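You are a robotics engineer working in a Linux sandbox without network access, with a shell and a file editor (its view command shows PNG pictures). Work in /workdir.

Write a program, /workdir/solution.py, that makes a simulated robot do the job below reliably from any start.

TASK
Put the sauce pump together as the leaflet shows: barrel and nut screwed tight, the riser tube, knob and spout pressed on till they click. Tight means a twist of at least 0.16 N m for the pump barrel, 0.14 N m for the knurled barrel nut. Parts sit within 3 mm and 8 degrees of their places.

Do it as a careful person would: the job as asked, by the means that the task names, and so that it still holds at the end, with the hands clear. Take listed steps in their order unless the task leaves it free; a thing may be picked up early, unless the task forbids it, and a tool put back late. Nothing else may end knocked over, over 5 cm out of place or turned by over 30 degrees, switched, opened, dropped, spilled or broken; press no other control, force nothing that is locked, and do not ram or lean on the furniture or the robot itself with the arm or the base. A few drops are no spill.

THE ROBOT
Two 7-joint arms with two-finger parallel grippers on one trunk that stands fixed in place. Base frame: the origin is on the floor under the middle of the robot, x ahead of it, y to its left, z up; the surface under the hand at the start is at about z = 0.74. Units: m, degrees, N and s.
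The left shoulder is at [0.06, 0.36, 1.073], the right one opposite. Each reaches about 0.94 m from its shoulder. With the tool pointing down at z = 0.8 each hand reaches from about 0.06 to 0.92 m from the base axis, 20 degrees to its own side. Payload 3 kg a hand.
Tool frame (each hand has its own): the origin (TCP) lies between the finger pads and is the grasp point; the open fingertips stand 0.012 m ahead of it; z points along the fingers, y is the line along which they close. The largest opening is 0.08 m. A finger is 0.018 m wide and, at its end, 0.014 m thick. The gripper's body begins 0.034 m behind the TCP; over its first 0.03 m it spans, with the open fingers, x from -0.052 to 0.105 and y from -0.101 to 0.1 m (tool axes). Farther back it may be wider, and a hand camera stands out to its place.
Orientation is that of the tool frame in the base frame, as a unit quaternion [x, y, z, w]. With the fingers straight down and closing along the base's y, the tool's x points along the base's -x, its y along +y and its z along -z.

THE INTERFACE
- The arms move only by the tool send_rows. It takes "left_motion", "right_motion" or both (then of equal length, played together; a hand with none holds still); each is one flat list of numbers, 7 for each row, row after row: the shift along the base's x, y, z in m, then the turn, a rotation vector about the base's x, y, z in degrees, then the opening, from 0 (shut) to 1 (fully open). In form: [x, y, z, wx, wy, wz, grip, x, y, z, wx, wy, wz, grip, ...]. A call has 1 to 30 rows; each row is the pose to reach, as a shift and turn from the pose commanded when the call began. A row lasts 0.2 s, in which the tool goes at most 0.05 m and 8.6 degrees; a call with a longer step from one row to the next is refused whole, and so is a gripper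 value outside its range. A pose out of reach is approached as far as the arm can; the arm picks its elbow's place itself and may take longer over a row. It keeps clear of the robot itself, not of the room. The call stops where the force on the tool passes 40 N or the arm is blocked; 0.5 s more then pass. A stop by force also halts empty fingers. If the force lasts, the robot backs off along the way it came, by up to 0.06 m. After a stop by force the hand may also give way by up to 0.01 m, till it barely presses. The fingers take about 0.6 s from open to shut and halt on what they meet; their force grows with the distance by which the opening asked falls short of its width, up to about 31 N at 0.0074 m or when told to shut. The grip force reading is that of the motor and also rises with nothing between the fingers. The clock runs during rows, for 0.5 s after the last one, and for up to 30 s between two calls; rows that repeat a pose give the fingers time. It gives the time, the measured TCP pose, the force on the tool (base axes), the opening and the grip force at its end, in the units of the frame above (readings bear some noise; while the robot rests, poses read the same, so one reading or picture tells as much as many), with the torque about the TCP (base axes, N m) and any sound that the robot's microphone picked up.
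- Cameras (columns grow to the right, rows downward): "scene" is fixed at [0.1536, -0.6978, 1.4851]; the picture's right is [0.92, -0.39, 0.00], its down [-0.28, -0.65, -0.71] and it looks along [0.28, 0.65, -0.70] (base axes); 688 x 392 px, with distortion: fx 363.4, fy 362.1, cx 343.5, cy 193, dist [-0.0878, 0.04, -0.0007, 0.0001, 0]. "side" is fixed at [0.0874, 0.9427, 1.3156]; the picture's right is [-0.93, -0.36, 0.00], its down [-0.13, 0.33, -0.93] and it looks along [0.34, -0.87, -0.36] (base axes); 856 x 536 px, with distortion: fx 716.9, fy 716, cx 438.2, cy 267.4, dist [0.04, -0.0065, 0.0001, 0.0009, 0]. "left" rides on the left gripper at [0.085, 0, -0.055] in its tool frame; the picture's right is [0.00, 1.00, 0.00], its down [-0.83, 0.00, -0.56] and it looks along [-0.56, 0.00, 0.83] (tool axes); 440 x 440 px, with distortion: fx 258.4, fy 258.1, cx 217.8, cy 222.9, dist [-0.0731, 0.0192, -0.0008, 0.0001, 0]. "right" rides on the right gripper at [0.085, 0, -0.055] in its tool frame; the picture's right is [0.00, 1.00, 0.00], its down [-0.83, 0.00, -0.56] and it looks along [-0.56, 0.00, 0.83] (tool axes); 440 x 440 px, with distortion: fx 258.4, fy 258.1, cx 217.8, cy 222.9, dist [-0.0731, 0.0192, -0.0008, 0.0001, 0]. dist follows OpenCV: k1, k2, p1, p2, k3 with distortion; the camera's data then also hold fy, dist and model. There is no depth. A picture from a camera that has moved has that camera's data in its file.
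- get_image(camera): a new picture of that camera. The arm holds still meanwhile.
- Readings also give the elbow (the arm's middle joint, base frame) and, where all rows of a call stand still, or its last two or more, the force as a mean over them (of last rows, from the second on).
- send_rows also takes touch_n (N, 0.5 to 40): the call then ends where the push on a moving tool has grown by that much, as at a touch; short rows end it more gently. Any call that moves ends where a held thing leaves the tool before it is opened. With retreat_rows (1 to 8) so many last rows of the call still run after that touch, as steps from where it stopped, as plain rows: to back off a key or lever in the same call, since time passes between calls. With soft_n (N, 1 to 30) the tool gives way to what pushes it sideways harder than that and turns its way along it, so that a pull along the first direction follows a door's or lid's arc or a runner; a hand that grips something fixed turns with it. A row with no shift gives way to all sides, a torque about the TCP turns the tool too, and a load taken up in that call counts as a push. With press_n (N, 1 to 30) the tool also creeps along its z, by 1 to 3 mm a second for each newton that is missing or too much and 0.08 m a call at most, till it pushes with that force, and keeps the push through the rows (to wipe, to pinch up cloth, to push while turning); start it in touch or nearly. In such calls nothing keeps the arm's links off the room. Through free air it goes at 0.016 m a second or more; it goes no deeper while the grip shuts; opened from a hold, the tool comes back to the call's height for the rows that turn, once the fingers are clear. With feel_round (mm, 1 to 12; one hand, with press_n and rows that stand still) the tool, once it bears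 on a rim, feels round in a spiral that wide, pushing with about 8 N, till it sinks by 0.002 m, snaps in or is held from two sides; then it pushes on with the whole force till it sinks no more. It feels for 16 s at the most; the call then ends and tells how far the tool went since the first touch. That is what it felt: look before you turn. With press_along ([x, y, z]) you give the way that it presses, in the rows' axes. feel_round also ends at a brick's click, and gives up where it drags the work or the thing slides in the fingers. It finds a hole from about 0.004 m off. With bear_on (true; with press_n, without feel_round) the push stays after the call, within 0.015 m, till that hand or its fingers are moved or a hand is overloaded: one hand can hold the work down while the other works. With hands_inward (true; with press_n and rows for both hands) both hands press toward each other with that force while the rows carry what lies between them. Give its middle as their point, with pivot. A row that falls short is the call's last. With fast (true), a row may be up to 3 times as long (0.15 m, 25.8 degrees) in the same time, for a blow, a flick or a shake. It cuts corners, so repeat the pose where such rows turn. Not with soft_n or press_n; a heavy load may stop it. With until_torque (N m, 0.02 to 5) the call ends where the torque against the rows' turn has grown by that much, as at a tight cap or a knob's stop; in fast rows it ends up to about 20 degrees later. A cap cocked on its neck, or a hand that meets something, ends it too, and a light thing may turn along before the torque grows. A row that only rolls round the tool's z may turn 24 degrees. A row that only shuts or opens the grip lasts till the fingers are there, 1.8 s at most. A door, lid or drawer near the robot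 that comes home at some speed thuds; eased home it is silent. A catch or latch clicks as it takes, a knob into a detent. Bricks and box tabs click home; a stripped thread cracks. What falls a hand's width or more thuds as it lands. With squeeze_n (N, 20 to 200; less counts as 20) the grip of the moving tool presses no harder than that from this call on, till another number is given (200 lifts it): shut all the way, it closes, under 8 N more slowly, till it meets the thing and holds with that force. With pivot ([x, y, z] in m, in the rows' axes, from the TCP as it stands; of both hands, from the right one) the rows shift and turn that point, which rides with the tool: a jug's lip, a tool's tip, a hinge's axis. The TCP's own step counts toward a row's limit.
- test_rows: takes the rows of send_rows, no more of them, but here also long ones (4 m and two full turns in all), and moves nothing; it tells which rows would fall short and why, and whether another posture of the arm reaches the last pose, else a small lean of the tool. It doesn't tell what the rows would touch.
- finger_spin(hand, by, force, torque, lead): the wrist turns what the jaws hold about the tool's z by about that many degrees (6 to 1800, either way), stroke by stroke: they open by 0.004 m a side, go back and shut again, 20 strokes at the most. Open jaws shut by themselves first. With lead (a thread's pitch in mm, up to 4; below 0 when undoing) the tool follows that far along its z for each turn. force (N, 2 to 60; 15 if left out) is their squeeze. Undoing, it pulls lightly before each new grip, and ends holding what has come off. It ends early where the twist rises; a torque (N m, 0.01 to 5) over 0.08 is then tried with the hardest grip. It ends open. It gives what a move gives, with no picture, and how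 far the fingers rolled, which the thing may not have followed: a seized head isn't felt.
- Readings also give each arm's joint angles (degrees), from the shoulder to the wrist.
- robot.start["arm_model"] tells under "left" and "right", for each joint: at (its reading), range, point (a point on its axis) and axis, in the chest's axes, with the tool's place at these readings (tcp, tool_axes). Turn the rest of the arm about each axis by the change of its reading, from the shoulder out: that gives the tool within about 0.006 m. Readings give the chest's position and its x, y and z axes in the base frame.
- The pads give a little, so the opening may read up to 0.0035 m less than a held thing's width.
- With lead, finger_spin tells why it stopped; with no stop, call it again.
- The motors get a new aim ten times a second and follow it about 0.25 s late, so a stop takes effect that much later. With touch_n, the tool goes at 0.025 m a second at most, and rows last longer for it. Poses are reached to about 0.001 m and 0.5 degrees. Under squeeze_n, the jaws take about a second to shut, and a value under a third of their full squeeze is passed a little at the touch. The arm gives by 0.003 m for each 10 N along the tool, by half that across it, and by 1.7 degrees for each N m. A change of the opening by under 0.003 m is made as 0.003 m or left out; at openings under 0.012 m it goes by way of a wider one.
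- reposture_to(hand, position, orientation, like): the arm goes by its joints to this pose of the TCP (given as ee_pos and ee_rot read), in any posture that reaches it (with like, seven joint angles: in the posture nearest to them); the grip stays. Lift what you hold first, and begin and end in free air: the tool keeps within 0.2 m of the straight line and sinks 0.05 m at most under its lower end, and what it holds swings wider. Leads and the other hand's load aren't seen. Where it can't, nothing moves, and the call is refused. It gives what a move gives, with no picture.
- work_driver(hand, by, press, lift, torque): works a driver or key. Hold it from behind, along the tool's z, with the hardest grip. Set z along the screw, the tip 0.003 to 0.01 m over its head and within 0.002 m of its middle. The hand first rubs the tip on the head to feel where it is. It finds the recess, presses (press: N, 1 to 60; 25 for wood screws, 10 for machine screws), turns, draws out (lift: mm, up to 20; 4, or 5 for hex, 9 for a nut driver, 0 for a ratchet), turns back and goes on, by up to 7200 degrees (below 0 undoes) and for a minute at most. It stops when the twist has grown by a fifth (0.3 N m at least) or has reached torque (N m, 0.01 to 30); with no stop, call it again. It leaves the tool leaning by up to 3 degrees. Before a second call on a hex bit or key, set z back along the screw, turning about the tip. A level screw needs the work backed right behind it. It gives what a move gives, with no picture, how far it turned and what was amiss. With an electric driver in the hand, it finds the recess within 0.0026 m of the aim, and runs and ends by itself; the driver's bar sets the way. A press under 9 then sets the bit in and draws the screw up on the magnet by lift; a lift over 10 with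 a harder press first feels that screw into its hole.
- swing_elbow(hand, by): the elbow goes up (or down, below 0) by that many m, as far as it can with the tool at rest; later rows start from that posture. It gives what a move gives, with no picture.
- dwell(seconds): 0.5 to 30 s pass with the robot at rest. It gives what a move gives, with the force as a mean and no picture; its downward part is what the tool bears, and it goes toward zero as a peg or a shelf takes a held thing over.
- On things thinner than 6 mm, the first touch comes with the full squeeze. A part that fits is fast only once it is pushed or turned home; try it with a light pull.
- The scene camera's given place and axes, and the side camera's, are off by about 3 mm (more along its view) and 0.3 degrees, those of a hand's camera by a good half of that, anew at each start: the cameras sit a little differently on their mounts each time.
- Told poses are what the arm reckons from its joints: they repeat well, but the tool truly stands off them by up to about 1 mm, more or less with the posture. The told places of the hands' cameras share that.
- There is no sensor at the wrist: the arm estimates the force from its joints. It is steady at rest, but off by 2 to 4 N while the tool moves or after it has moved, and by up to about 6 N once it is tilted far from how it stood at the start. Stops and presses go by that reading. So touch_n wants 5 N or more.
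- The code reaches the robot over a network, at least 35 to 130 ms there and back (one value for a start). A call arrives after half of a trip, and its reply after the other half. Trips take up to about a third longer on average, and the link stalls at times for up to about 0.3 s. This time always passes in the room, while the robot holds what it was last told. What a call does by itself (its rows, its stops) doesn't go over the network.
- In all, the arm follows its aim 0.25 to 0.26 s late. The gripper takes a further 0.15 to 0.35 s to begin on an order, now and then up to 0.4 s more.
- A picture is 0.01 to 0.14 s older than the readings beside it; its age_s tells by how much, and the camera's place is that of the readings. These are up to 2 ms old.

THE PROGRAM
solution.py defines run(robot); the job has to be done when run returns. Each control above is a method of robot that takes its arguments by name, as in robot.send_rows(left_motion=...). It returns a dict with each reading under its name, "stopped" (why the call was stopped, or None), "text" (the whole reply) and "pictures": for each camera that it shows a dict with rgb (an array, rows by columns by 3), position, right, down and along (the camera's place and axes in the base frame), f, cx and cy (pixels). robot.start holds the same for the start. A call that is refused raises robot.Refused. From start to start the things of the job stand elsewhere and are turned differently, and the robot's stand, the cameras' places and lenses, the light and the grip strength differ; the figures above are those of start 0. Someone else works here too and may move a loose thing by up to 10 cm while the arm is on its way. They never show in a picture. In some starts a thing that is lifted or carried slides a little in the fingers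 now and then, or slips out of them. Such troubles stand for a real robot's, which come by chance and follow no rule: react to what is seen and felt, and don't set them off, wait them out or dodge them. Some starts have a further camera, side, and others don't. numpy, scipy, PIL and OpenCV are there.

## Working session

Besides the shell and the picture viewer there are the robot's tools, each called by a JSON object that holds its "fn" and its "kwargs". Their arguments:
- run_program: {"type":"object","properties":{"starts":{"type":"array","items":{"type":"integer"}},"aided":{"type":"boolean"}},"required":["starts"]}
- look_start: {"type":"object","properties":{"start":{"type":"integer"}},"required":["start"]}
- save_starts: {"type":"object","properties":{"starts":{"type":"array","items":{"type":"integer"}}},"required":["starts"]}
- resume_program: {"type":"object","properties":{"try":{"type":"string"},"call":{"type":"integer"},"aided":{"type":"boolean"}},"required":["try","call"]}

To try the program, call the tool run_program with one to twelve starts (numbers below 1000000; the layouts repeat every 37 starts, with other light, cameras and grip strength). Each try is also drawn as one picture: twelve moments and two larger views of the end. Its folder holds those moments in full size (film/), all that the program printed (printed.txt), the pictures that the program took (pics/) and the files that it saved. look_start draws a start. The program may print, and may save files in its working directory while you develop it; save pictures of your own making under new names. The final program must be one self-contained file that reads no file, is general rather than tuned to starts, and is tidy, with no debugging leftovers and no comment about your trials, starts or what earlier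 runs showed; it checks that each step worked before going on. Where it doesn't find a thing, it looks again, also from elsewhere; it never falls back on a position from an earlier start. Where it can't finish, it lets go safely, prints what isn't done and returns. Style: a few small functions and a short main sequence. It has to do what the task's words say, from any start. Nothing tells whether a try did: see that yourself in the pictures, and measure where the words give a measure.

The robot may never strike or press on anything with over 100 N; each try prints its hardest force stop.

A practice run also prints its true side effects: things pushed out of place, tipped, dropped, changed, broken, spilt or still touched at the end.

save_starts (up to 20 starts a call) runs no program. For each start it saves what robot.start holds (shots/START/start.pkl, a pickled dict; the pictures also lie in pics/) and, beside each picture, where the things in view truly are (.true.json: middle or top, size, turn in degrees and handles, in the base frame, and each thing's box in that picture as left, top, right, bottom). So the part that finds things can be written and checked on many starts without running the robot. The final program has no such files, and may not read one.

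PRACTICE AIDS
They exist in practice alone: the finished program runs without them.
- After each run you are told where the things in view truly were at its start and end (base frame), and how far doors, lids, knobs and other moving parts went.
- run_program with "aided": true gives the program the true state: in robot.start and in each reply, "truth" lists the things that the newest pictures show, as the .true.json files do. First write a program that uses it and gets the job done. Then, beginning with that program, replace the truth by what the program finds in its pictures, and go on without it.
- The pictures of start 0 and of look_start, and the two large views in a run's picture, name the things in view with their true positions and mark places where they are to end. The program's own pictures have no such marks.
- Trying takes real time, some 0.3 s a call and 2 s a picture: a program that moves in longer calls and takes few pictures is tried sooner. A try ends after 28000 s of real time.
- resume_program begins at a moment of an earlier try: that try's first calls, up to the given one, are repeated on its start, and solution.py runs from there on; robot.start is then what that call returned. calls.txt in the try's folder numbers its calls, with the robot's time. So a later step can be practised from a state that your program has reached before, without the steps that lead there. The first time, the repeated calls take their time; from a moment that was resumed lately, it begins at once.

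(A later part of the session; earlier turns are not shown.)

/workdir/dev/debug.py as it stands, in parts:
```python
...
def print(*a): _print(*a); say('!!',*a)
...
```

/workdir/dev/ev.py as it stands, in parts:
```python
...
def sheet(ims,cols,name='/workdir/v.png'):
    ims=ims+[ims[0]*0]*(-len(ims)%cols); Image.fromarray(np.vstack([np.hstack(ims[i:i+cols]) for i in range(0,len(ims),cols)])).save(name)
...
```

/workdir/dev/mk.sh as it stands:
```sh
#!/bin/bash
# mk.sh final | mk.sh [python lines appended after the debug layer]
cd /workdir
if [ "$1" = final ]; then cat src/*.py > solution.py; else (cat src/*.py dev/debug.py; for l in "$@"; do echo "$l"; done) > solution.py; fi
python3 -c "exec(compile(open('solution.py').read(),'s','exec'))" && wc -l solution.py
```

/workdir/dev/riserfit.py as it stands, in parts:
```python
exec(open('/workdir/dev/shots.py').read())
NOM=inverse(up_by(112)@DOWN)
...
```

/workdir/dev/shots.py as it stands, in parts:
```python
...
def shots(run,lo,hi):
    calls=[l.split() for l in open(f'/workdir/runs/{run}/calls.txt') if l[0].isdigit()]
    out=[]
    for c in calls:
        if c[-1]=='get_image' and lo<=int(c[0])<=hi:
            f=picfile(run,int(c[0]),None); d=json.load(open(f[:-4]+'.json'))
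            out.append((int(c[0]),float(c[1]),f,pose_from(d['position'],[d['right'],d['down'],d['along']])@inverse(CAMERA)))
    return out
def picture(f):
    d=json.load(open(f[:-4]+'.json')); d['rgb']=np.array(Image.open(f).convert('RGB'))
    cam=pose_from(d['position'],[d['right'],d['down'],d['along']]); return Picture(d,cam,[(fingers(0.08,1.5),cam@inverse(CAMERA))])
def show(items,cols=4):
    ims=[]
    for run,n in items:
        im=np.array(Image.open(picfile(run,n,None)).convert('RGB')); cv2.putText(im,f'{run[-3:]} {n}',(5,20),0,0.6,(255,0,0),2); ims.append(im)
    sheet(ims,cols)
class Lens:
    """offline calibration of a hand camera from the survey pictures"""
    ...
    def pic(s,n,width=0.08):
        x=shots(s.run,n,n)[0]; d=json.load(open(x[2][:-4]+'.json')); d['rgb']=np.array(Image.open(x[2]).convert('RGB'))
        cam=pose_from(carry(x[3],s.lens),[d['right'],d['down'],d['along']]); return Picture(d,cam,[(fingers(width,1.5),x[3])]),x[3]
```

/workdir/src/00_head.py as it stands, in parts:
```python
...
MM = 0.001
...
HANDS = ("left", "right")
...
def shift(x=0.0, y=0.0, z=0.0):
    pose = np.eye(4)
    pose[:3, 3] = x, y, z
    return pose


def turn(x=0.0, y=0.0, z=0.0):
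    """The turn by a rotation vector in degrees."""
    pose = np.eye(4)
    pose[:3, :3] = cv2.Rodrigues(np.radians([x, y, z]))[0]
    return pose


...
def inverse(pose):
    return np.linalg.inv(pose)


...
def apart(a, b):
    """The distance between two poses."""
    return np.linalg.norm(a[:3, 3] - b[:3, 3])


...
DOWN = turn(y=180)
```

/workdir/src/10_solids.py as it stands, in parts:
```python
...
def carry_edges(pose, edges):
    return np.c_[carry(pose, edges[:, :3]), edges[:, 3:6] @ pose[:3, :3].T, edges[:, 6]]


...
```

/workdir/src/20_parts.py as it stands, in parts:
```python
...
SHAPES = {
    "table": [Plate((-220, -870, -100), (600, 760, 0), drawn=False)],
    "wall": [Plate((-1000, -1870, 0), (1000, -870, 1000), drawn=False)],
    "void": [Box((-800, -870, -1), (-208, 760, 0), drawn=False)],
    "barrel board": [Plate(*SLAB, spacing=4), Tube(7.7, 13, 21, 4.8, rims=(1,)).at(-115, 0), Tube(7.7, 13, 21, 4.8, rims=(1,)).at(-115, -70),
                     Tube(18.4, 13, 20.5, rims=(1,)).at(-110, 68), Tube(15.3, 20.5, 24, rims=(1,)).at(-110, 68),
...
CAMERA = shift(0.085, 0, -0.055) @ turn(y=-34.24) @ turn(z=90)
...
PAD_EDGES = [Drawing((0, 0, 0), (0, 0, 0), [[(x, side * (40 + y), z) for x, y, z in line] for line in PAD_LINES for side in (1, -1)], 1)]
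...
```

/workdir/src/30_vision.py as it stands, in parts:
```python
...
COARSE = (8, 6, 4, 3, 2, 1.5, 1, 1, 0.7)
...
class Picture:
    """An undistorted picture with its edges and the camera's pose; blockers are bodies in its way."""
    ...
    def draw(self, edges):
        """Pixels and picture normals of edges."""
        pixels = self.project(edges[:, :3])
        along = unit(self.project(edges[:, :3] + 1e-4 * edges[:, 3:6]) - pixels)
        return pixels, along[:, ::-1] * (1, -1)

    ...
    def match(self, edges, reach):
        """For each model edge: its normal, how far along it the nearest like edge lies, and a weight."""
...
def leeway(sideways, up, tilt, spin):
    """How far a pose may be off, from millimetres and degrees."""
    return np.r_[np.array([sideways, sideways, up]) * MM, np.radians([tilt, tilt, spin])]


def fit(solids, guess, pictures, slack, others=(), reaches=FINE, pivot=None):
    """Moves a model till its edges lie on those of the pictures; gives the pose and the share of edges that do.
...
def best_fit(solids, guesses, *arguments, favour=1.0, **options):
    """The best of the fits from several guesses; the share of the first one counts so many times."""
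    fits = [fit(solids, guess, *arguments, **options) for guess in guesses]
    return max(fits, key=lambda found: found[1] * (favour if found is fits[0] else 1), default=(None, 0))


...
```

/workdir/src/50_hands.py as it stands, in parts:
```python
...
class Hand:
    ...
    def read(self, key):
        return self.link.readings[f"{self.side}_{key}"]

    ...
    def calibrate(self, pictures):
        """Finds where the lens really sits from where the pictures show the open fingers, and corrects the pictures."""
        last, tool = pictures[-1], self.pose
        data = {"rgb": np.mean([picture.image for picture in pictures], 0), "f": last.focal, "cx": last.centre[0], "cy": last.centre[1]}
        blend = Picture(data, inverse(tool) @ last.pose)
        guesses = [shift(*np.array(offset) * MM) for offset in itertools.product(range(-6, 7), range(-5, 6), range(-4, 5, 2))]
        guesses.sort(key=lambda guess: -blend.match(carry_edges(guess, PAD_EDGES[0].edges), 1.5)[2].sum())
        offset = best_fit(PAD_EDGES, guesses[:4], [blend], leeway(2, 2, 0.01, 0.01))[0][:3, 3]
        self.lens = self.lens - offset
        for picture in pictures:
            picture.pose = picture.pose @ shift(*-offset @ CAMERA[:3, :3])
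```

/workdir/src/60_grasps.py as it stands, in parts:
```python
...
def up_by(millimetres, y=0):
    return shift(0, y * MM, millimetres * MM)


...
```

View /workdir/v.png

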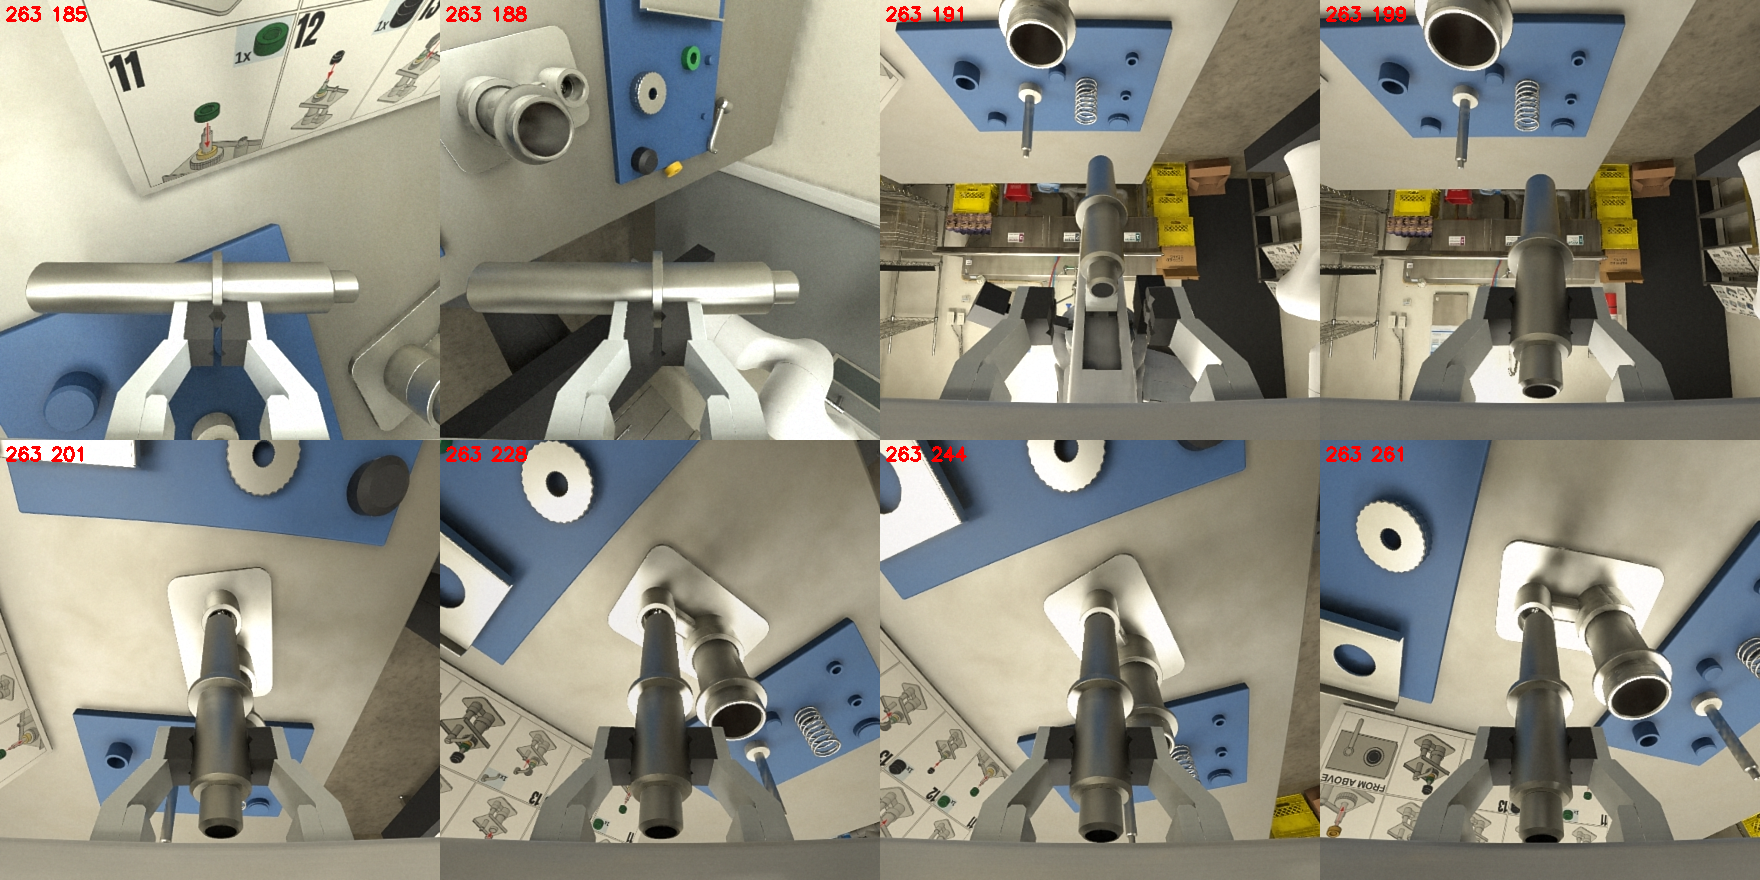

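```bash
cd /workdir; cat src/30_vision.py; python3 - <<'E'
exec(open('dev/shots.py').read())
run='056_start263'
L=Lens(run,'right'); print((L.lens-CAMERA[:3,3])*1000)
ims=[]
frame=up_by(112)
nom=inverse(frame@DOWN)
for n in (199,201,228,244,261,276):
    p,T=L.pic(n,0.021)
    res=[]
    for dz in range(-10,16,5):
      for ty in (-8,-4,0,4,8):
        g=T@shift(z=dz*MM)@turn(y=ty)@nom
        f,sh=best_fit(SHAPES['riser'],[g],[p],leeway(1.5,1.5,2,4)*(1,0.1,1,0.05,1,1),reaches=COARSE[2:],pivot=frame)
        h=inverse(T)@f
        res.append((round(sh,2),(h[:3,3]*1000).round(1).tolist(),h[:3,2].round(3).tolist(),f))
    res.sort(key=lambda r:-r[0])
    print(n)
    seen=[]
    for r in res:
        if all(np.linalg.norm(np.subtract(r[1],s))>1.5 for s in seen):
            seen.append(r[1]); print('  ',r[:3])
        if len(seen)>4: break
    ims.append(draw(p,[(SHAPES['riser'],res[0][3])],z=2)[200:840,200:700])
sheet(ims,3)
E
```

```text
# ---------------------------------------------------------------- seeing

FINE = (2, 2, 1.5, 1, 1, 0.7)
COARSE = (8, 6, 4, 3, 2, 1.5, 1, 1, 0.7)


def edge_points(image):
    """Sub-pixel places, normals and strengths of a colour picture's edges."""
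    smooth = cv2.GaussianBlur(np.sqrt(image + 20) * 22, (0, 0), 0.8)
    gx, gy = (cv2.Scharr(smooth, cv2.CV_32F, dx, 1 - dx) / 32 for dx in (1, 0))
    a, b = (gx * gx - gy * gy).mean(2), 2 * (gx * gy).mean(2)
    strength, direction = np.sqrt(np.hypot(a, b)), np.arctan2(b, a) / 2
    nx, ny = np.cos(direction), np.sin(direction)
    v, u = np.indices(strength.shape, np.float32)
    ahead, behind = (cv2.remap(strength, u + s * nx, v + s * ny, cv2.INTER_CUBIC) for s in (1, -1))
    floor = max(1.2, 3 * np.percentile(strength, 35))
    peak = (strength > floor) & (strength >= ahead) & (strength > behind)
    offset = (ahead - behind)[peak] / (2 * (2 * strength - ahead - behind)[peak])
    normals = np.c_[nx[peak], ny[peak]]
    return np.c_[u[peak], v[peak]] + offset[:, None] * normals, normals, np.minimum(strength[peak] / (2 * floor), 1)


def doubled(normals):
    """Directions with twice the angle, so that opposite ones are alike."""
    return np.stack([normals[..., 0] ** 2 - normals[..., 1] ** 2, 2 * normals[..., 0] * normals[..., 1]], -1)


class Picture:
    """An undistorted picture with its edges and the camera's pose; blockers are bodies in its way."""
    TWIST = 3.0

    def __init__(self, data, pose, blockers=()):
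        self.pose, self.blockers = pose, list(blockers)
        self.focal, self.centre = data["f"], np.array([data["cx"], data["cy"]])
        lens = np.array([[data["f"], 0, data["cx"]], [0, data.get("fy", data["f"]), data["cy"]], [0, 0, 1]])
        ideal = np.array([[data["f"], 0, data["cx"]], [0, data["f"], data["cy"]], [0, 0, 1]])
        self.size = np.array(data["rgb"].shape[1::-1])
        maps = cv2.initUndistortRectifyMap(lens, np.array(data.get("dist", np.zeros(5)), float), None, ideal, tuple(self.size), cv2.CV_32FC1)
        self.image = cv2.remap(data["rgb"].astype(np.float32), *maps, cv2.INTER_CUBIC, borderMode=cv2.BORDER_REPLICATE).clip(0, 255)
        self.points, self.normals, self.strengths = edge_points(self.image)
        self.tree = cKDTree(np.c_[self.points, self.TWIST * doubled(self.normals)])

    def project(self, points):
        local = carry(inverse(self.pose), points)
        return self.focal * local[..., :2] / np.maximum(local[..., 2:], 1e-3) + self.centre

    def shows(self, pixels, margin=3):
        return ((pixels > margin) & (pixels < self.size - 1 - margin)).all(-1)

    def sample(self, layer, points):
        """What a layer over the picture holds where the points are seen, and which of them are in the picture."""
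        pixels = self.project(points)
        u, v = np.clip(pixels.round(), 0, self.size - 1).astype(int).T
        return layer[v, u], self.shows(pixels)

    def draw(self, edges):
        """Pixels and picture normals of edges."""
        pixels = self.project(edges[:, :3])
        along = unit(self.project(edges[:, :3] + 1e-4 * edges[:, 3:6]) - pixels)
        return pixels, along[:, ::-1] * (1, -1)

    def edges_of(self, solids, pose, others=()):
        """The edges of a body that this picture should show."""
        eye = self.pose[:3, 3]
        edges = outline_of(solids, pose, eye)
        edges = edges[self.shows(self.project(edges[:, :3]))]
        return edges[~hidden(edges[:, :3], eye, [(solids, pose), *self.blockers, *others])]

    def cover(self, bodies):
        """The pixels that bodies take up."""
        mask = np.zeros(self.size[::-1], np.uint8)
        for solids, pose in bodies:
            for solid in solids:
                points = carry(pose, solid.skin(10 * MM))
                pixels = self.project(points[carry(inverse(self.pose), points)[:, 2] > 0.02])
                if len(pixels) > 2:
                    cv2.fillConvexPoly(mask, cv2.convexHull(pixels.round().astype(np.int32)), 1)
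        return mask

    def colour(self, name):
        """The pixels of that colour, with the bright, pale parts of the picture taken as white."""
        image = cv2.GaussianBlur(self.image, (0, 0), 1) + 4
        pale = image[image[..., 2] < 1.15 * image[..., 0]]
        r, g, b = cv2.split(image / np.median(pale[pale.sum(1) >= np.percentile(pale.sum(1), 65)], 0))
        return {"blue": (b > 1.18 * g) & (b > 1.3 * r), "red": (r > 1.2 * g) & (b > 0.85 * g), "yellow": (b < 0.78 * g) & (r > 0.9 * g) & (g > 0.45),
                "green": (r < 0.85 * g) & (b < g), "black": (b < 1.3 * r) & (r < 1.15 * g) & (r + g + b < 1.6)}[name]

    def match(self, edges, reach):
        """For each model edge: its normal, how far along it the nearest like edge lies, and a weight."""
        pixels, normals = self.draw(edges)
        _, nearest = self.tree.query(np.c_[pixels, self.TWIST * doubled(normals)])
        offset = self.points[nearest] - pixels
        across = (offset * normals).sum(1)
        aside = np.maximum(np.sqrt(np.maximum((offset ** 2).sum(1) - across ** 2, 0)) - 1, 0)
        skew = 1 - (self.normals[nearest] * normals).sum(1) ** 2
        weight = self.strengths[nearest] * np.exp(-(across ** 2 + aside ** 2) / (2 * reach ** 2) - skew / 0.1)
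        return normals, across, weight

    def points_along(self, edges):
        """The indices of the picture's edge points that run along these edges."""
        pixels, normals = self.draw(edges)
        reach = 1.5 + 3 * MM * self.focal / np.linalg.norm(edges[:, :3] - self.pose[:3, 3], axis=1)
        near = self.tree.query_ball_point(np.c_[pixels, self.TWIST * doubled(normals)], reach)
        return [index for normal, indices in zip(normals, near) for index in indices if abs(self.normals[index] @ normal) > 0.97]

    def slopes(self, points, normals):
        """Pixels along the normal for each metre that a point moves."""
        local = carry(inverse(self.pose), points)
        depth = local[:, 2:]
        return self.focal / depth * np.c_[normals, -(normals * local[:, :2]).sum(1, keepdims=True) / depth] @ self.pose[:3, :3].T


def nudge(step):
    return shift(*step[:3]) @ turn(*np.degrees(step[3:]))


def leeway(sideways, up, tilt, spin):
    """How far a pose may be off, from millimetres and degrees."""
    return np.r_[np.array([sideways, sideways, up]) * MM, np.radians([tilt, tilt, spin])]


def fit(solids, guess, pictures, slack, others=(), reaches=FINE, pivot=None):
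    """Moves a model till its edges lie on those of the pictures; gives the pose and the share of edges that do.
    The slack is that of the model's middle, or else of the pivot, a frame in the model, along the pivot's axes."""
    pivot = shift(*carry(guess, middle_of(solids))) if pivot is None else guess @ pivot
    axes = np.kron(np.eye(2), pivot[:3, :3])
    prior, pose, total = axes @ np.diag(slack ** -2) @ axes.T, guess, np.zeros(6)
    for index, reach in enumerate(reaches):
        if index % 3 == 0:
            own = [carry_edges(inverse(pose), picture.edges_of(solids, pose, others)) for picture in pictures]
        stiffness, pull, middle = prior, -prior @ total, pivot[:3, 3] + total[:3]
        for picture, edges in zip(pictures, own):
            edges = carry_edges(pose, edges)
            normals, across, weight = picture.match(edges, reach)
            slope = picture.slopes(edges[:, :3], normals)
            rows = np.c_[slope, np.cross(edges[:, :3] - middle, slope)]
            stiffness, pull = stiffness + 0.3 * (rows.T * weight) @ rows, pull + 0.3 * (rows.T * weight) @ across
        step = np.linalg.solve(stiffness, pull)
        pose, total = about(middle, nudge(step)) @ pose, total + step
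    return pose, agreement(solids, pose, pictures, others)


def best_fit(solids, guesses, *arguments, favour=1.0, **options):
    """The best of the fits from several guesses; the share of the first one counts so many times."""
    fits = [fit(solids, guess, *arguments, **options) for guess in guesses]
    return max(fits, key=lambda found: found[1] * (favour if found is fits[0] else 1), default=(None, 0))


def agreement(solids, pose, pictures, others=()):
    weights = [picture.match(picture.edges_of(solids, pose, others), 0.8)[2] for picture in pictures]
    return sum(map(sum, weights)) / (sum(map(len, weights)) + 10)
[-1.09194032 -3.15425492 -3.41654046]
199
   (np.float64(0.26), [-5.6, -0.8, 123.0], [0.036, 0.007, -0.999])
   (np.float64(0.26), [-7.3, -0.6, 126.5], [0.046, 0.004, -0.999])
   (np.float64(0.25), [-12.0, -0.5, 111.3], [0.104, 0.003, -0.995])
   (np.float64(0.25), [-8.7, -0.4, 111.6], [0.075, 0.002, -0.997])
   (np.float64(0.24), [-3.5, -0.3, 116.4], [0.029, 0.002, -1.0])
201
   (np.float64(0.29), [17.9, -0.1, 111.0], [-0.16, 0.0, -0.987])
   (np.float64(0.23), [19.0, -0.2, 106.2], [-0.172, 0.001, -0.985])
   (np.float64(0.23), [16.6, -0.0, 115.2], [-0.143, 0.0, -0.99])
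   (np.float64(0.21), [-14.8, -0.1, 111.5], [0.123, 0.0, -0.992])
   (np.float64(0.19), [16.0, -0.1, 101.1], [-0.143, 0.0, -0.99])
228
   (np.float64(0.2), [-18.1, -0.2, 116.0], [0.148, 0.001, -0.989])
   (np.float64(0.19), [-14.3, -0.4, 111.1], [0.121, 0.002, -0.993])
   (np.float64(0.18), [17.8, -0.1, 110.6], [-0.155, 0.0, -0.988])
   (np.float64(0.17), [-18.4, -0.1, 121.2], [0.16, 0.0, -0.987])
   (np.float64(0.16), [18.5, -0.2, 106.1], [-0.16, 0.001, -0.987])
244
   (np.float64(0.23), [18.1, -0.5, 100.0], [-0.165, 0.003, -0.986])
   (np.float64(0.22), [-19.5, 0.0, 120.3], [0.166, 0.0, -0.986])
   (np.float64(0.21), [16.1, -0.4, 106.7], [-0.15, 0.002, -0.989])
   (np.float64(0.21), [-18.0, -0.0, 111.1], [0.155, 0.0, -0.988])
   (np.float64(0.21), [14.5, -0.2, 111.5], [-0.131, 0.001, -0.991])
261
   (np.float64(0.2), [-15.0, -0.6, 117.3], [0.12, 0.004, -0.993])
   (np.float64(0.19), [-12.6, -0.5, 111.7], [0.104, 0.003, -0.995])
   (np.float64(0.19), [-18.0, -0.3, 116.7], [0.149, 0.001, -0.989])
   (np.float64(0.19), [-17.0, -0.3, 120.3], [0.141, 0.002, -0.99])
   (np.float64(0.18), [-15.8, -0.3, 106.6], [0.138, 0.002, -0.99])
276
   (np.float64(0.24), [5.1, -0.2, 107.0], [-0.043, 0.001, -0.999])
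   (np.float64(0.22), [3.5, -0.3, 111.3], [-0.043, 0.001, -0.999])
   (np.float64(0.22), [-18.5, -0.0, 116.3], [0.153, -0.0, -0.988])
   (np.float64(0.21), [-16.7, 0.0, 106.9], [0.137, -0.0, -0.991])
   (np.float64(0.21), [9.8, -0.1, 106.7], [-0.089, 0.0, -0.996])
```

View /workdir/v.png

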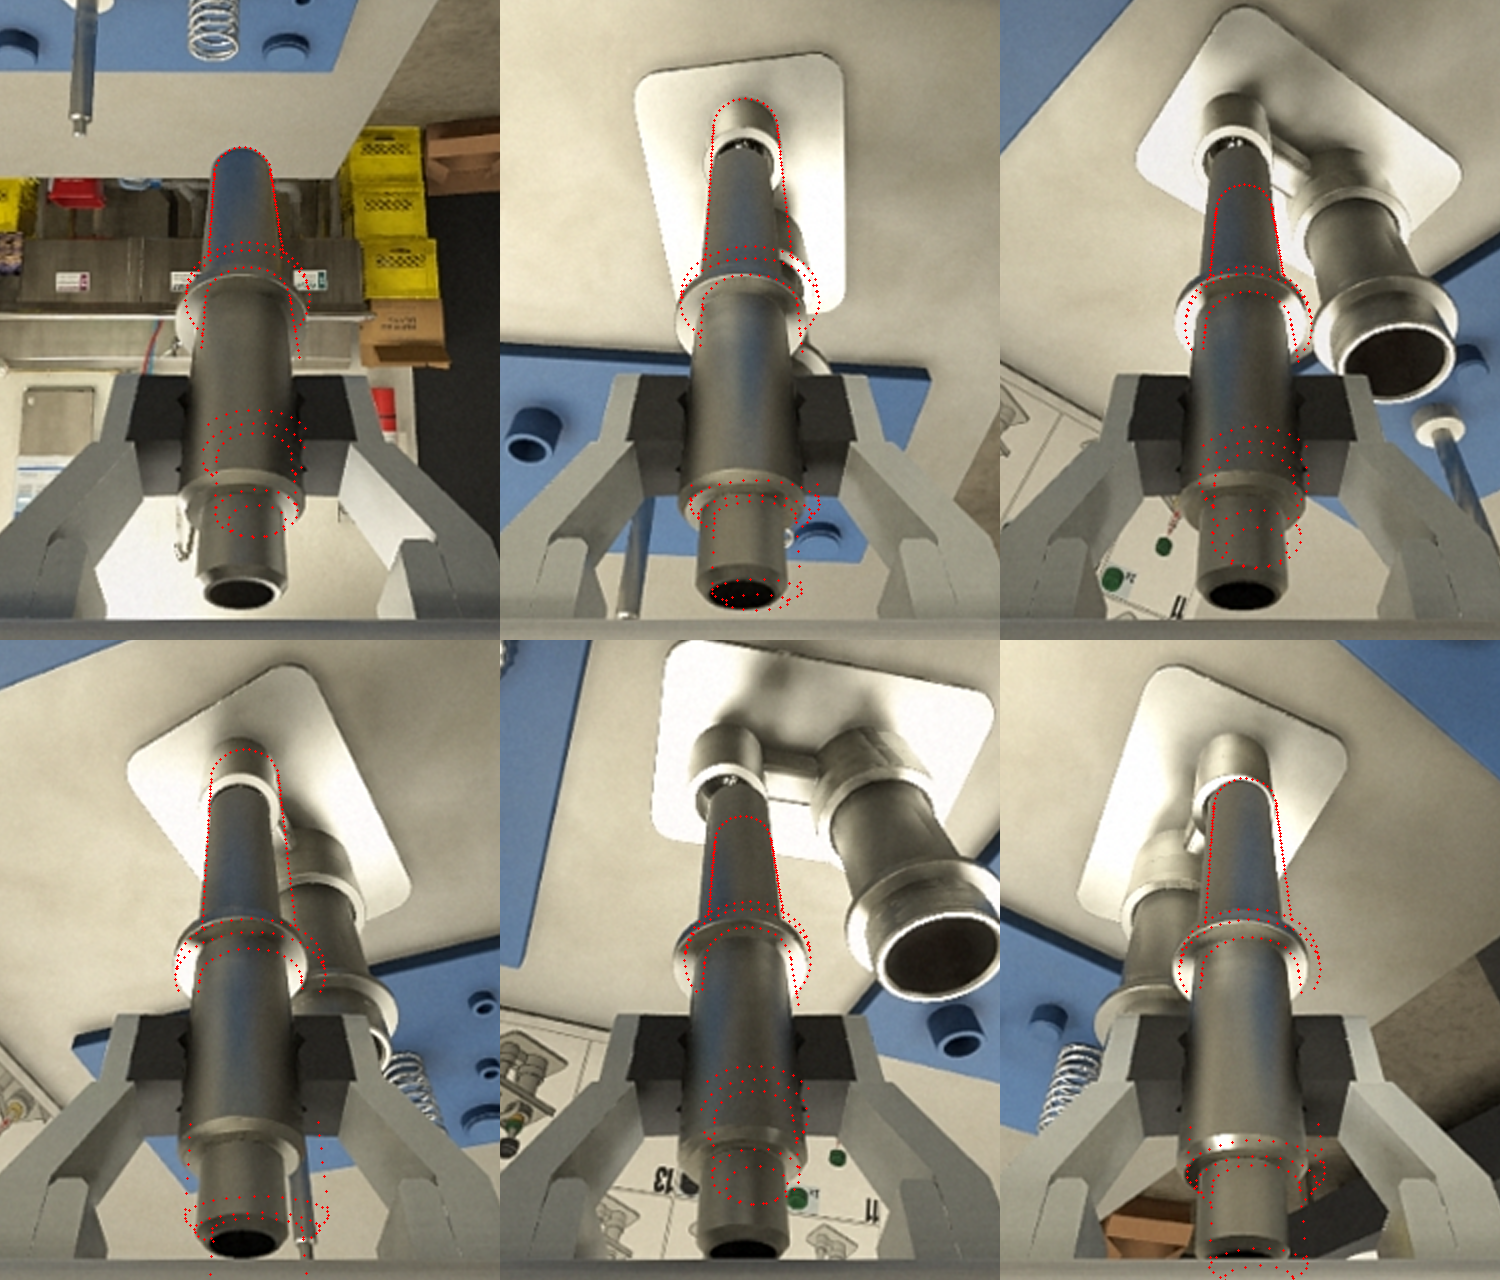

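```bash
cd /workdir; cat > /tmp/cal.py <<'E'
exec(open('dev/shots.py').read())
def blend_of(run,side):
    S=[x for x in shots(run,0,40) if side in x[2]][:5]; P=[picture(x[2]) for x in S]
    last,tool=P[-1],S[-1][3]
    data = {"rgb": np.mean([p.image for p in P], 0), "f": last.focal, "cx": last.centre[0], "cy": last.centre[1]}
    return Picture(data, inverse(tool) @ last.pose),P
def cal(blend,n=4):
    guesses = [shift(*np.array(offset) * MM) for offset in itertools.product(range(-6, 7), range(-5, 6), range(-4, 5, 2))]
    guesses.sort(key=lambda guess: -blend.match(carry_edges(guess, PAD_EDGES[0].edges), 1.5)[2].sum())
    return [(g,*fit(PAD_EDGES,g,[blend],leeway(2,2,0.01,0.01))) for g in guesses[:n]]
E
python3 - <<'E'
exec(open('/tmp/cal.py').read())
ims=[]
for run,side in (('056_start263','right'),('056_start263','left'),('056_start262','right')):
    b,P=blend_of(run,side)
    r=cal(b,12)
    for g,p,s in r: print(run,side,(g[:3,3]*1000).round(),(p[:3,3]*1000).round(2),round(s,2))
    best=max(r[:4],key=lambda x:x[2])
    im=draw(b,[(PAD_EDGES,best[1])],z=4)
    ims.append(im[1050:1650])
sheet(ims,1)
E
```

```text
056_start263 right [1. 3. 4.] [1.09 3.15 3.42] 0.47
056_start263 right [ 0. -1.  4.] [ 0.82 -1.41  3.44] 0.41
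056_start263 right [0. 3. 4.] [1.08 3.16 3.41] 0.47
056_start263 right [2. 4. 2.] [1.12 3.19 3.32] 0.47
056_start263 right [ 1. -1.  4.] [ 1.12 -1.6   3.22] 0.44
056_start263 right [0. 2. 4.] [-1.48  1.54  5.22] 0.52
056_start263 right [1. 3. 2.] [1.06 3.18 3.29] 0.47
056_start263 right [-1.  2.  4.] [-2.52  0.86  6.  ] 0.82
056_start263 right [3. 4. 2.] [2.11 3.79 2.68] 0.37
056_start263 right [ 2. -2.  2.] [ 1.16 -1.64  3.14] 0.44
056_start263 right [ 3. -3.  2.] [ 2.81 -2.68  2.07] 0.33
056_start263 right [-1.  0.  4.] [-2.52  0.86  6.  ] 0.82
056_start263 left [-2.  1. -2.] [-0.43 -0.27 -3.07] 0.78
056_start263 left [ 1. -1. -4.] [-0.41 -0.27 -3.08] 0.78
056_start263 left [-2. -1. -2.] [-0.43 -0.28 -3.07] 0.78
056_start263 left [ 0.  0. -4.] [-0.42 -0.27 -3.08] 0.78
056_start263 left [ 0. -1. -4.] [-0.42 -0.27 -3.08] 0.78
056_start263 left [ 1.  1. -4.] [ 1.76  1.2  -4.44] 0.44
056_start263 left [-4. -3.  0.] [-4.17 -2.87 -0.53] 0.49
056_start263 left [-5. -3.  0.] [-4.18 -2.87 -0.53] 0.49
056_start263 left [-1.  0. -2.] [-0.43 -0.27 -3.07] 0.78
056_start263 left [-1. -1. -2.] [-0.43 -0.28 -3.07] 0.78
056_start263 left [-5.  3.  0.] [-4.09  2.17 -0.8 ] 0.46
056_start263 left [-2. -2. -2.] [-0.43 -0.28 -3.07] 0.78
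056_start262 right [ 0.  1. -2.] [-0.63  0.65 -1.07] 0.82
056_start262 right [-2.  0.  0.] [-0.65  0.65 -1.07] 0.82
056_start262 right [ 0.  0. -2.] [-0.63  0.65 -1.07] 0.82
056_start262 right [-2.  2.  0.] [-0.65  0.66 -1.07] 0.82
056_start262 right [ 3.  3. -4.] [ 2.89  3.02 -3.49] 0.46
056_start262 right [ 1.  2. -2.] [-0.62  0.66 -1.08] 0.82
056_start262 right [-5. -2.  2.] [-4.3  -1.83  1.48] 0.47
056_start262 right [ 3. -2. -4.] [ 2.95 -1.8  -3.48] 0.45
056_start262 right [ 1.  0. -2.] [-0.63  0.65 -1.08] 0.82
056_start262 right [-2.  1.  0.] [-0.65  0.65 -1.07] 0.82
056_start262 right [-4. -2.  2.] [-4.28 -1.83  1.48] 0.47
056_start262 right [-3.  2.  0.] [-0.65  0.66 -1.06] 0.82
```

View /workdir/v.png

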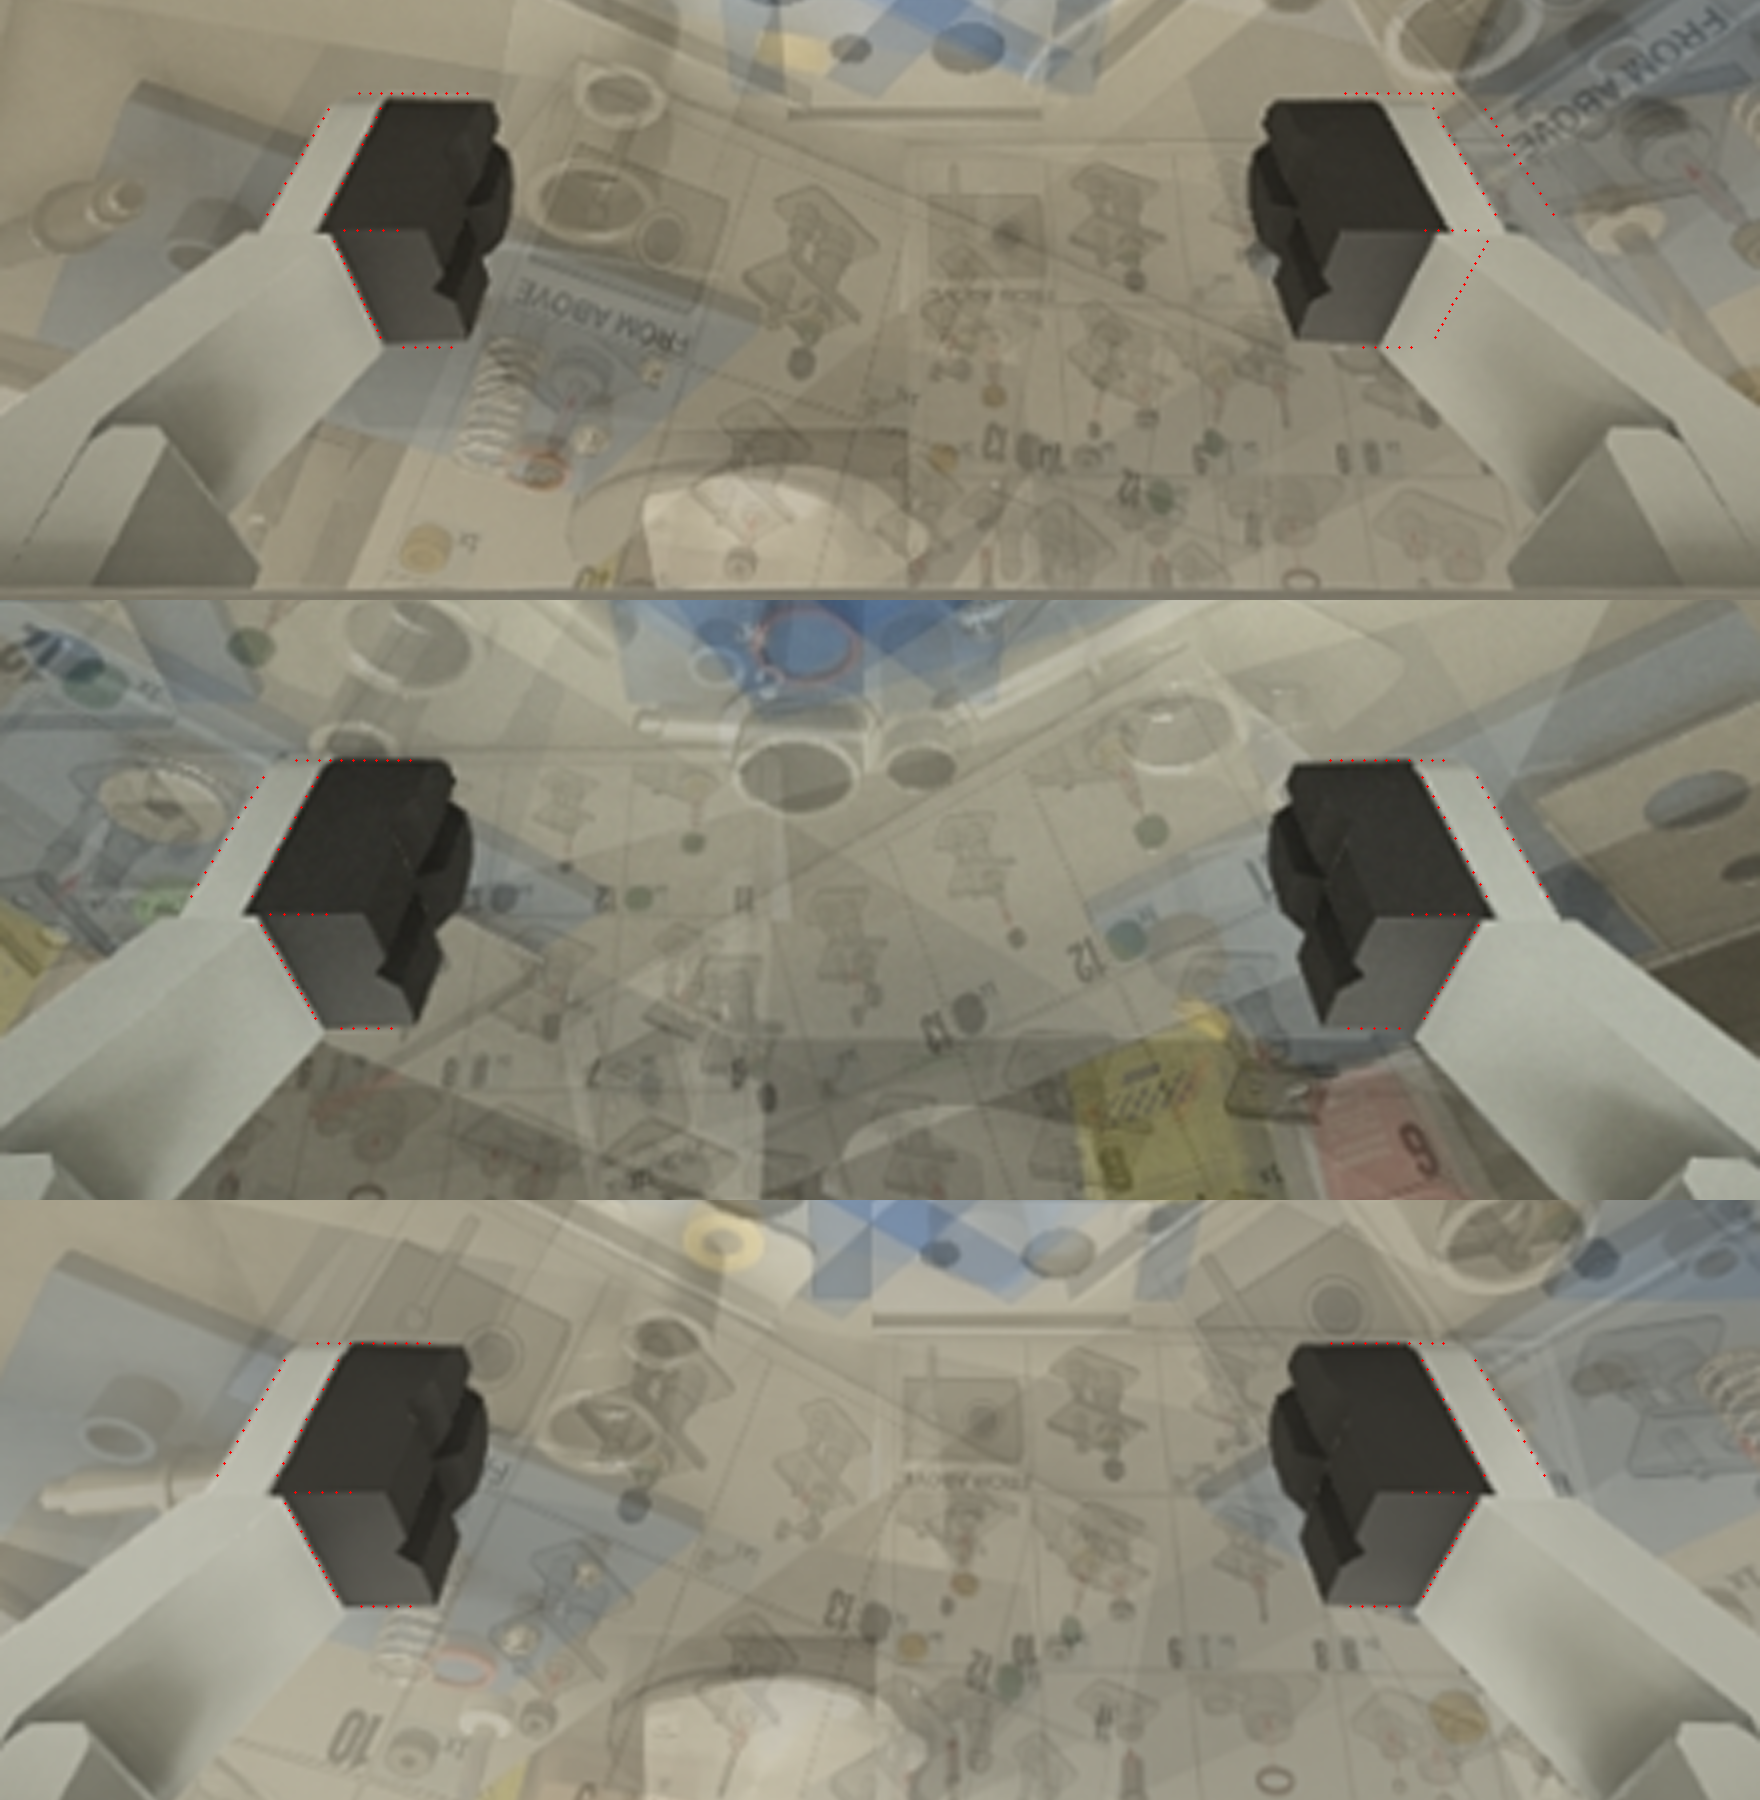

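```bash
cd /workdir; nproc; cat >> /tmp/cal.py <<'E'
import time
def cal2(blend,n=16):
    guesses = [shift(*np.array(offset) * MM) for offset in itertools.product(range(-9, 10), range(-6, 7), range(-10, 11, 2))]
    guesses.sort(key=lambda guess: -blend.match(carry_edges(guess, PAD_EDGES[0].edges), 1.5)[2].sum())
    return [(g,*fit(PAD_EDGES,g,[blend],leeway(2,2,0.01,0.01))) for g in guesses[:n]]
def one(a):
    run,side=a
    try: b,P=blend_of(run,side)
    except Exception as e: return None
    o=max(cal(b),key=lambda x:x[2]); t=time.process_time(); r=cal2(b,30); t=time.process_time()-t
    n=max(r,key=lambda x:x[2]); first=min(i for i,x in enumerate(r) if apart(x[1],n[1])<0.3*MM)
    return run,side,(o[1][:3,3]*1000).round(1).tolist(),round(o[2],2),(n[1][:3,3]*1000).round(1).tolist(),round(n[2],2),first,round(t,1),((n[1][:3,3]@CAMERA[:3,:3])*1000).round(1).tolist()
E
cat > /tmp/calall.py <<'E'
exec(open('/tmp/cal.py').read())
from multiprocessing import Pool
runs=sorted(os.path.basename(r) for r in glob.glob('/workdir/runs/0[45]*_start*') if int(os.path.basename(r)[:3])>=47)
with Pool(os.cpu_count()) as p: R=[r for r in p.map(one,[(r,s) for r in runs for s in HANDS]) if r]
pickle.dump(R,open('/tmp/calR.pkl','wb'))
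print(len(R))
for r in R:
    if r[5]<0.7 or r[3]<r[5]-0.03 or r[6]>1: print(r)
A=np.array([r[8] for r in R]); print('camera axes mean',A.mean(0),'sd',A.std(0),'max',abs(A).max(0)); print(np.percentile([r[5] for r in R],[0,5,50,100]), np.mean([r[7] for r in R]))
E
time python3 /tmp/calall.py
```

```text
2
mismatch 97 0
158
('049_start214', 'left', [1.0, -0.2, 1.4], np.float64(0.68), [1.0, -0.2, 1.4], np.float64(0.68), 0, 0.9, [-0.2, -1.6, 0.6])
('050_start214', 'left', [0.9, -0.2, 1.4], np.float64(0.68), [0.9, -0.2, 1.4], np.float64(0.68), 0, 0.9, [-0.2, -1.6, 0.6])
('051_start214', 'left', [0.9, -0.2, 1.4], np.float64(0.68), [0.9, -0.2, 1.4], np.float64(0.68), 0, 0.9, [-0.2, -1.6, 0.6])
('054_start236', 'left', [1.8, 1.2, 0.9], np.float64(0.69), [1.8, 1.2, 0.9], np.float64(0.69), 0, 0.9, [1.2, -2.0, -0.3])
('055_start241', 'left', [-2.4, -1.5, 1.2], np.float64(0.8), [-2.4, -1.5, 1.2], np.float64(0.8), 2, 0.9, [-1.5, 1.3, 2.4])
('056_start260', 'left', [1.7, 0.1, -1.1], np.float64(0.68), [1.7, 0.1, -1.1], np.float64(0.68), 0, 0.9, [0.1, -0.8, -1.8])
('056_start263', 'right', [1.1, 3.2, 3.4], np.float64(0.47), [-2.5, 0.9, 6.0], np.float64(0.82), 0, 0.9, [0.9, -1.3, 6.4])
camera axes mean [-0.15189873  0.01582278 -0.11392405] sd [1.06478271 1.03352182 2.08728727] max [3.  2.8 6.4]
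[0.68 0.71 0.78 0.86] 0.8664556962025318
real	1m52.980s
user	3m36.067s
sys	0m1.717s
```

```bash
cd /workdir; python3 - <<'E'
p='src/50_hands.py'; s=open(p).read()
s=s.replace("itertools.product(range(-6, 7), range(-5, 6), range(-4, 5, 2))","itertools.product(range(-9, 10), range(-6, 7), range(-10, 11, 2))")
s=s.replace("best_fit(PAD_EDGES, guesses[:4], [blend]","best_fit(PAD_EDGES, guesses[:20], [blend]")
open(p,'w').write(s)
E
diff -r src src_bak9; dev/mk.sh final
python3 - <<'E'
exec(open('dev/shots.py').read())
run='056_start264'
S=shots(run,30,230)
print([(s[0],s[2][-9:-4],s[3][:3,3].round(3).tolist()) for s in S])
E
cat runs/056_start264/printed.txt
```

```text
diff -r src/50_hands.py src_bak9/50_hands.py
240c240
<         guesses = [shift(*np.array(offset) * MM) for offset in itertools.product(range(-9, 10), range(-6, 7), range(-10, 11, 2))]
---
>         guesses = [shift(*np.array(offset) * MM) for offset in itertools.product(range(-6, 7), range(-5, 6), range(-4, 5, 2))]
242c242
<         offset = best_fit(PAD_EDGES, guesses[:20], [blend], leeway(2, 2, 0.01, 0.01))[0][:3, 3]
---
>         offset = best_fit(PAD_EDGES, guesses[:4], [blend], leeway(2, 2, 0.01, 0.01))[0][:3, 3]
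1830 solution.py
[(35, '_left', [0.538, 0.165, 0.827]), (37, '_left', [0.604, -0.032, 0.818]), (44, '_left', [0.614, -0.1, 0.826]), (48, '_left', [0.538, 0.094, 0.836]), (50, '_left', [0.538, 0.095, 0.836]), (52, '_left', [0.538, 0.095, 0.814]), (58, '_left', [0.538, 0.095, 0.823]), (60, '_left', [0.627, -0.094, 0.814]), (67, '_left', [0.634, -0.163, 0.827]), (69, '_left', [0.543, 0.233, 0.832]), (71, '_left', [0.544, 0.233, 0.832]), (73, '_left', [0.544, 0.233, 0.819]), (80, '_left', [0.543, 0.233, 0.825]), (82, '_left', [0.603, -0.032, 0.813]), (91, '_left', [0.614, -0.1, 0.834]), (93, '_left', [0.754, 0.226, 0.866]), (95, '_left', [0.754, 0.225, 0.866]), (97, '_left', [0.754, 0.225, 0.88]), (103, '_left', [0.753, 0.225, 0.89]), (105, '_left', [0.603, -0.03, 0.889]), (116, 'right', [0.606, -0.03, 0.87]), (124, 'right', [0.605, -0.028, 0.869]), (132, 'right', [0.606, -0.029, 0.87]), (140, 'right', [0.606, -0.029, 0.87]), (148, 'right', [0.605, -0.028, 0.869]), (156, 'right', [0.606, -0.029, 0.87]), (163, 'right', [0.606, -0.029, 0.87]), (172, 'right', [0.606, -0.029, 0.926]), (176, '_left', [0.794, 0.117, 0.835]), (178, '_left', [0.795, 0.116, 0.835]), (182, '_left', [0.781, 0.171, 0.808]), (188, '_left', [0.785, 0.157, 0.822]), (191, '_left', [0.579, -0.0, 0.995]), (194, 'right', [0.574, -0.104, 1.062]), (202, 'right', [0.577, -0.071, 1.038]), (204, 'right', [0.629, -0.092, 0.911]), (221, 'right', [0.629, -0.091, 0.966]), (223, 'right', [0.758, -0.274, 0.839]), (225, 'right', [0.758, -0.274, 0.839]), (227, 'right', [0.636, -0.052, 0.956]), (229, 'right', [0.607, -0.043, 0.957])]
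The pump is assembled.
```

```bash
cd /workdir; python3 - <<'E'
exec(open('dev/shots.py').read())
run='056_start264'
show([(run,n) for n in (44,58,67,91,105,172,204,221)])
E
```

```text
(no output)
```

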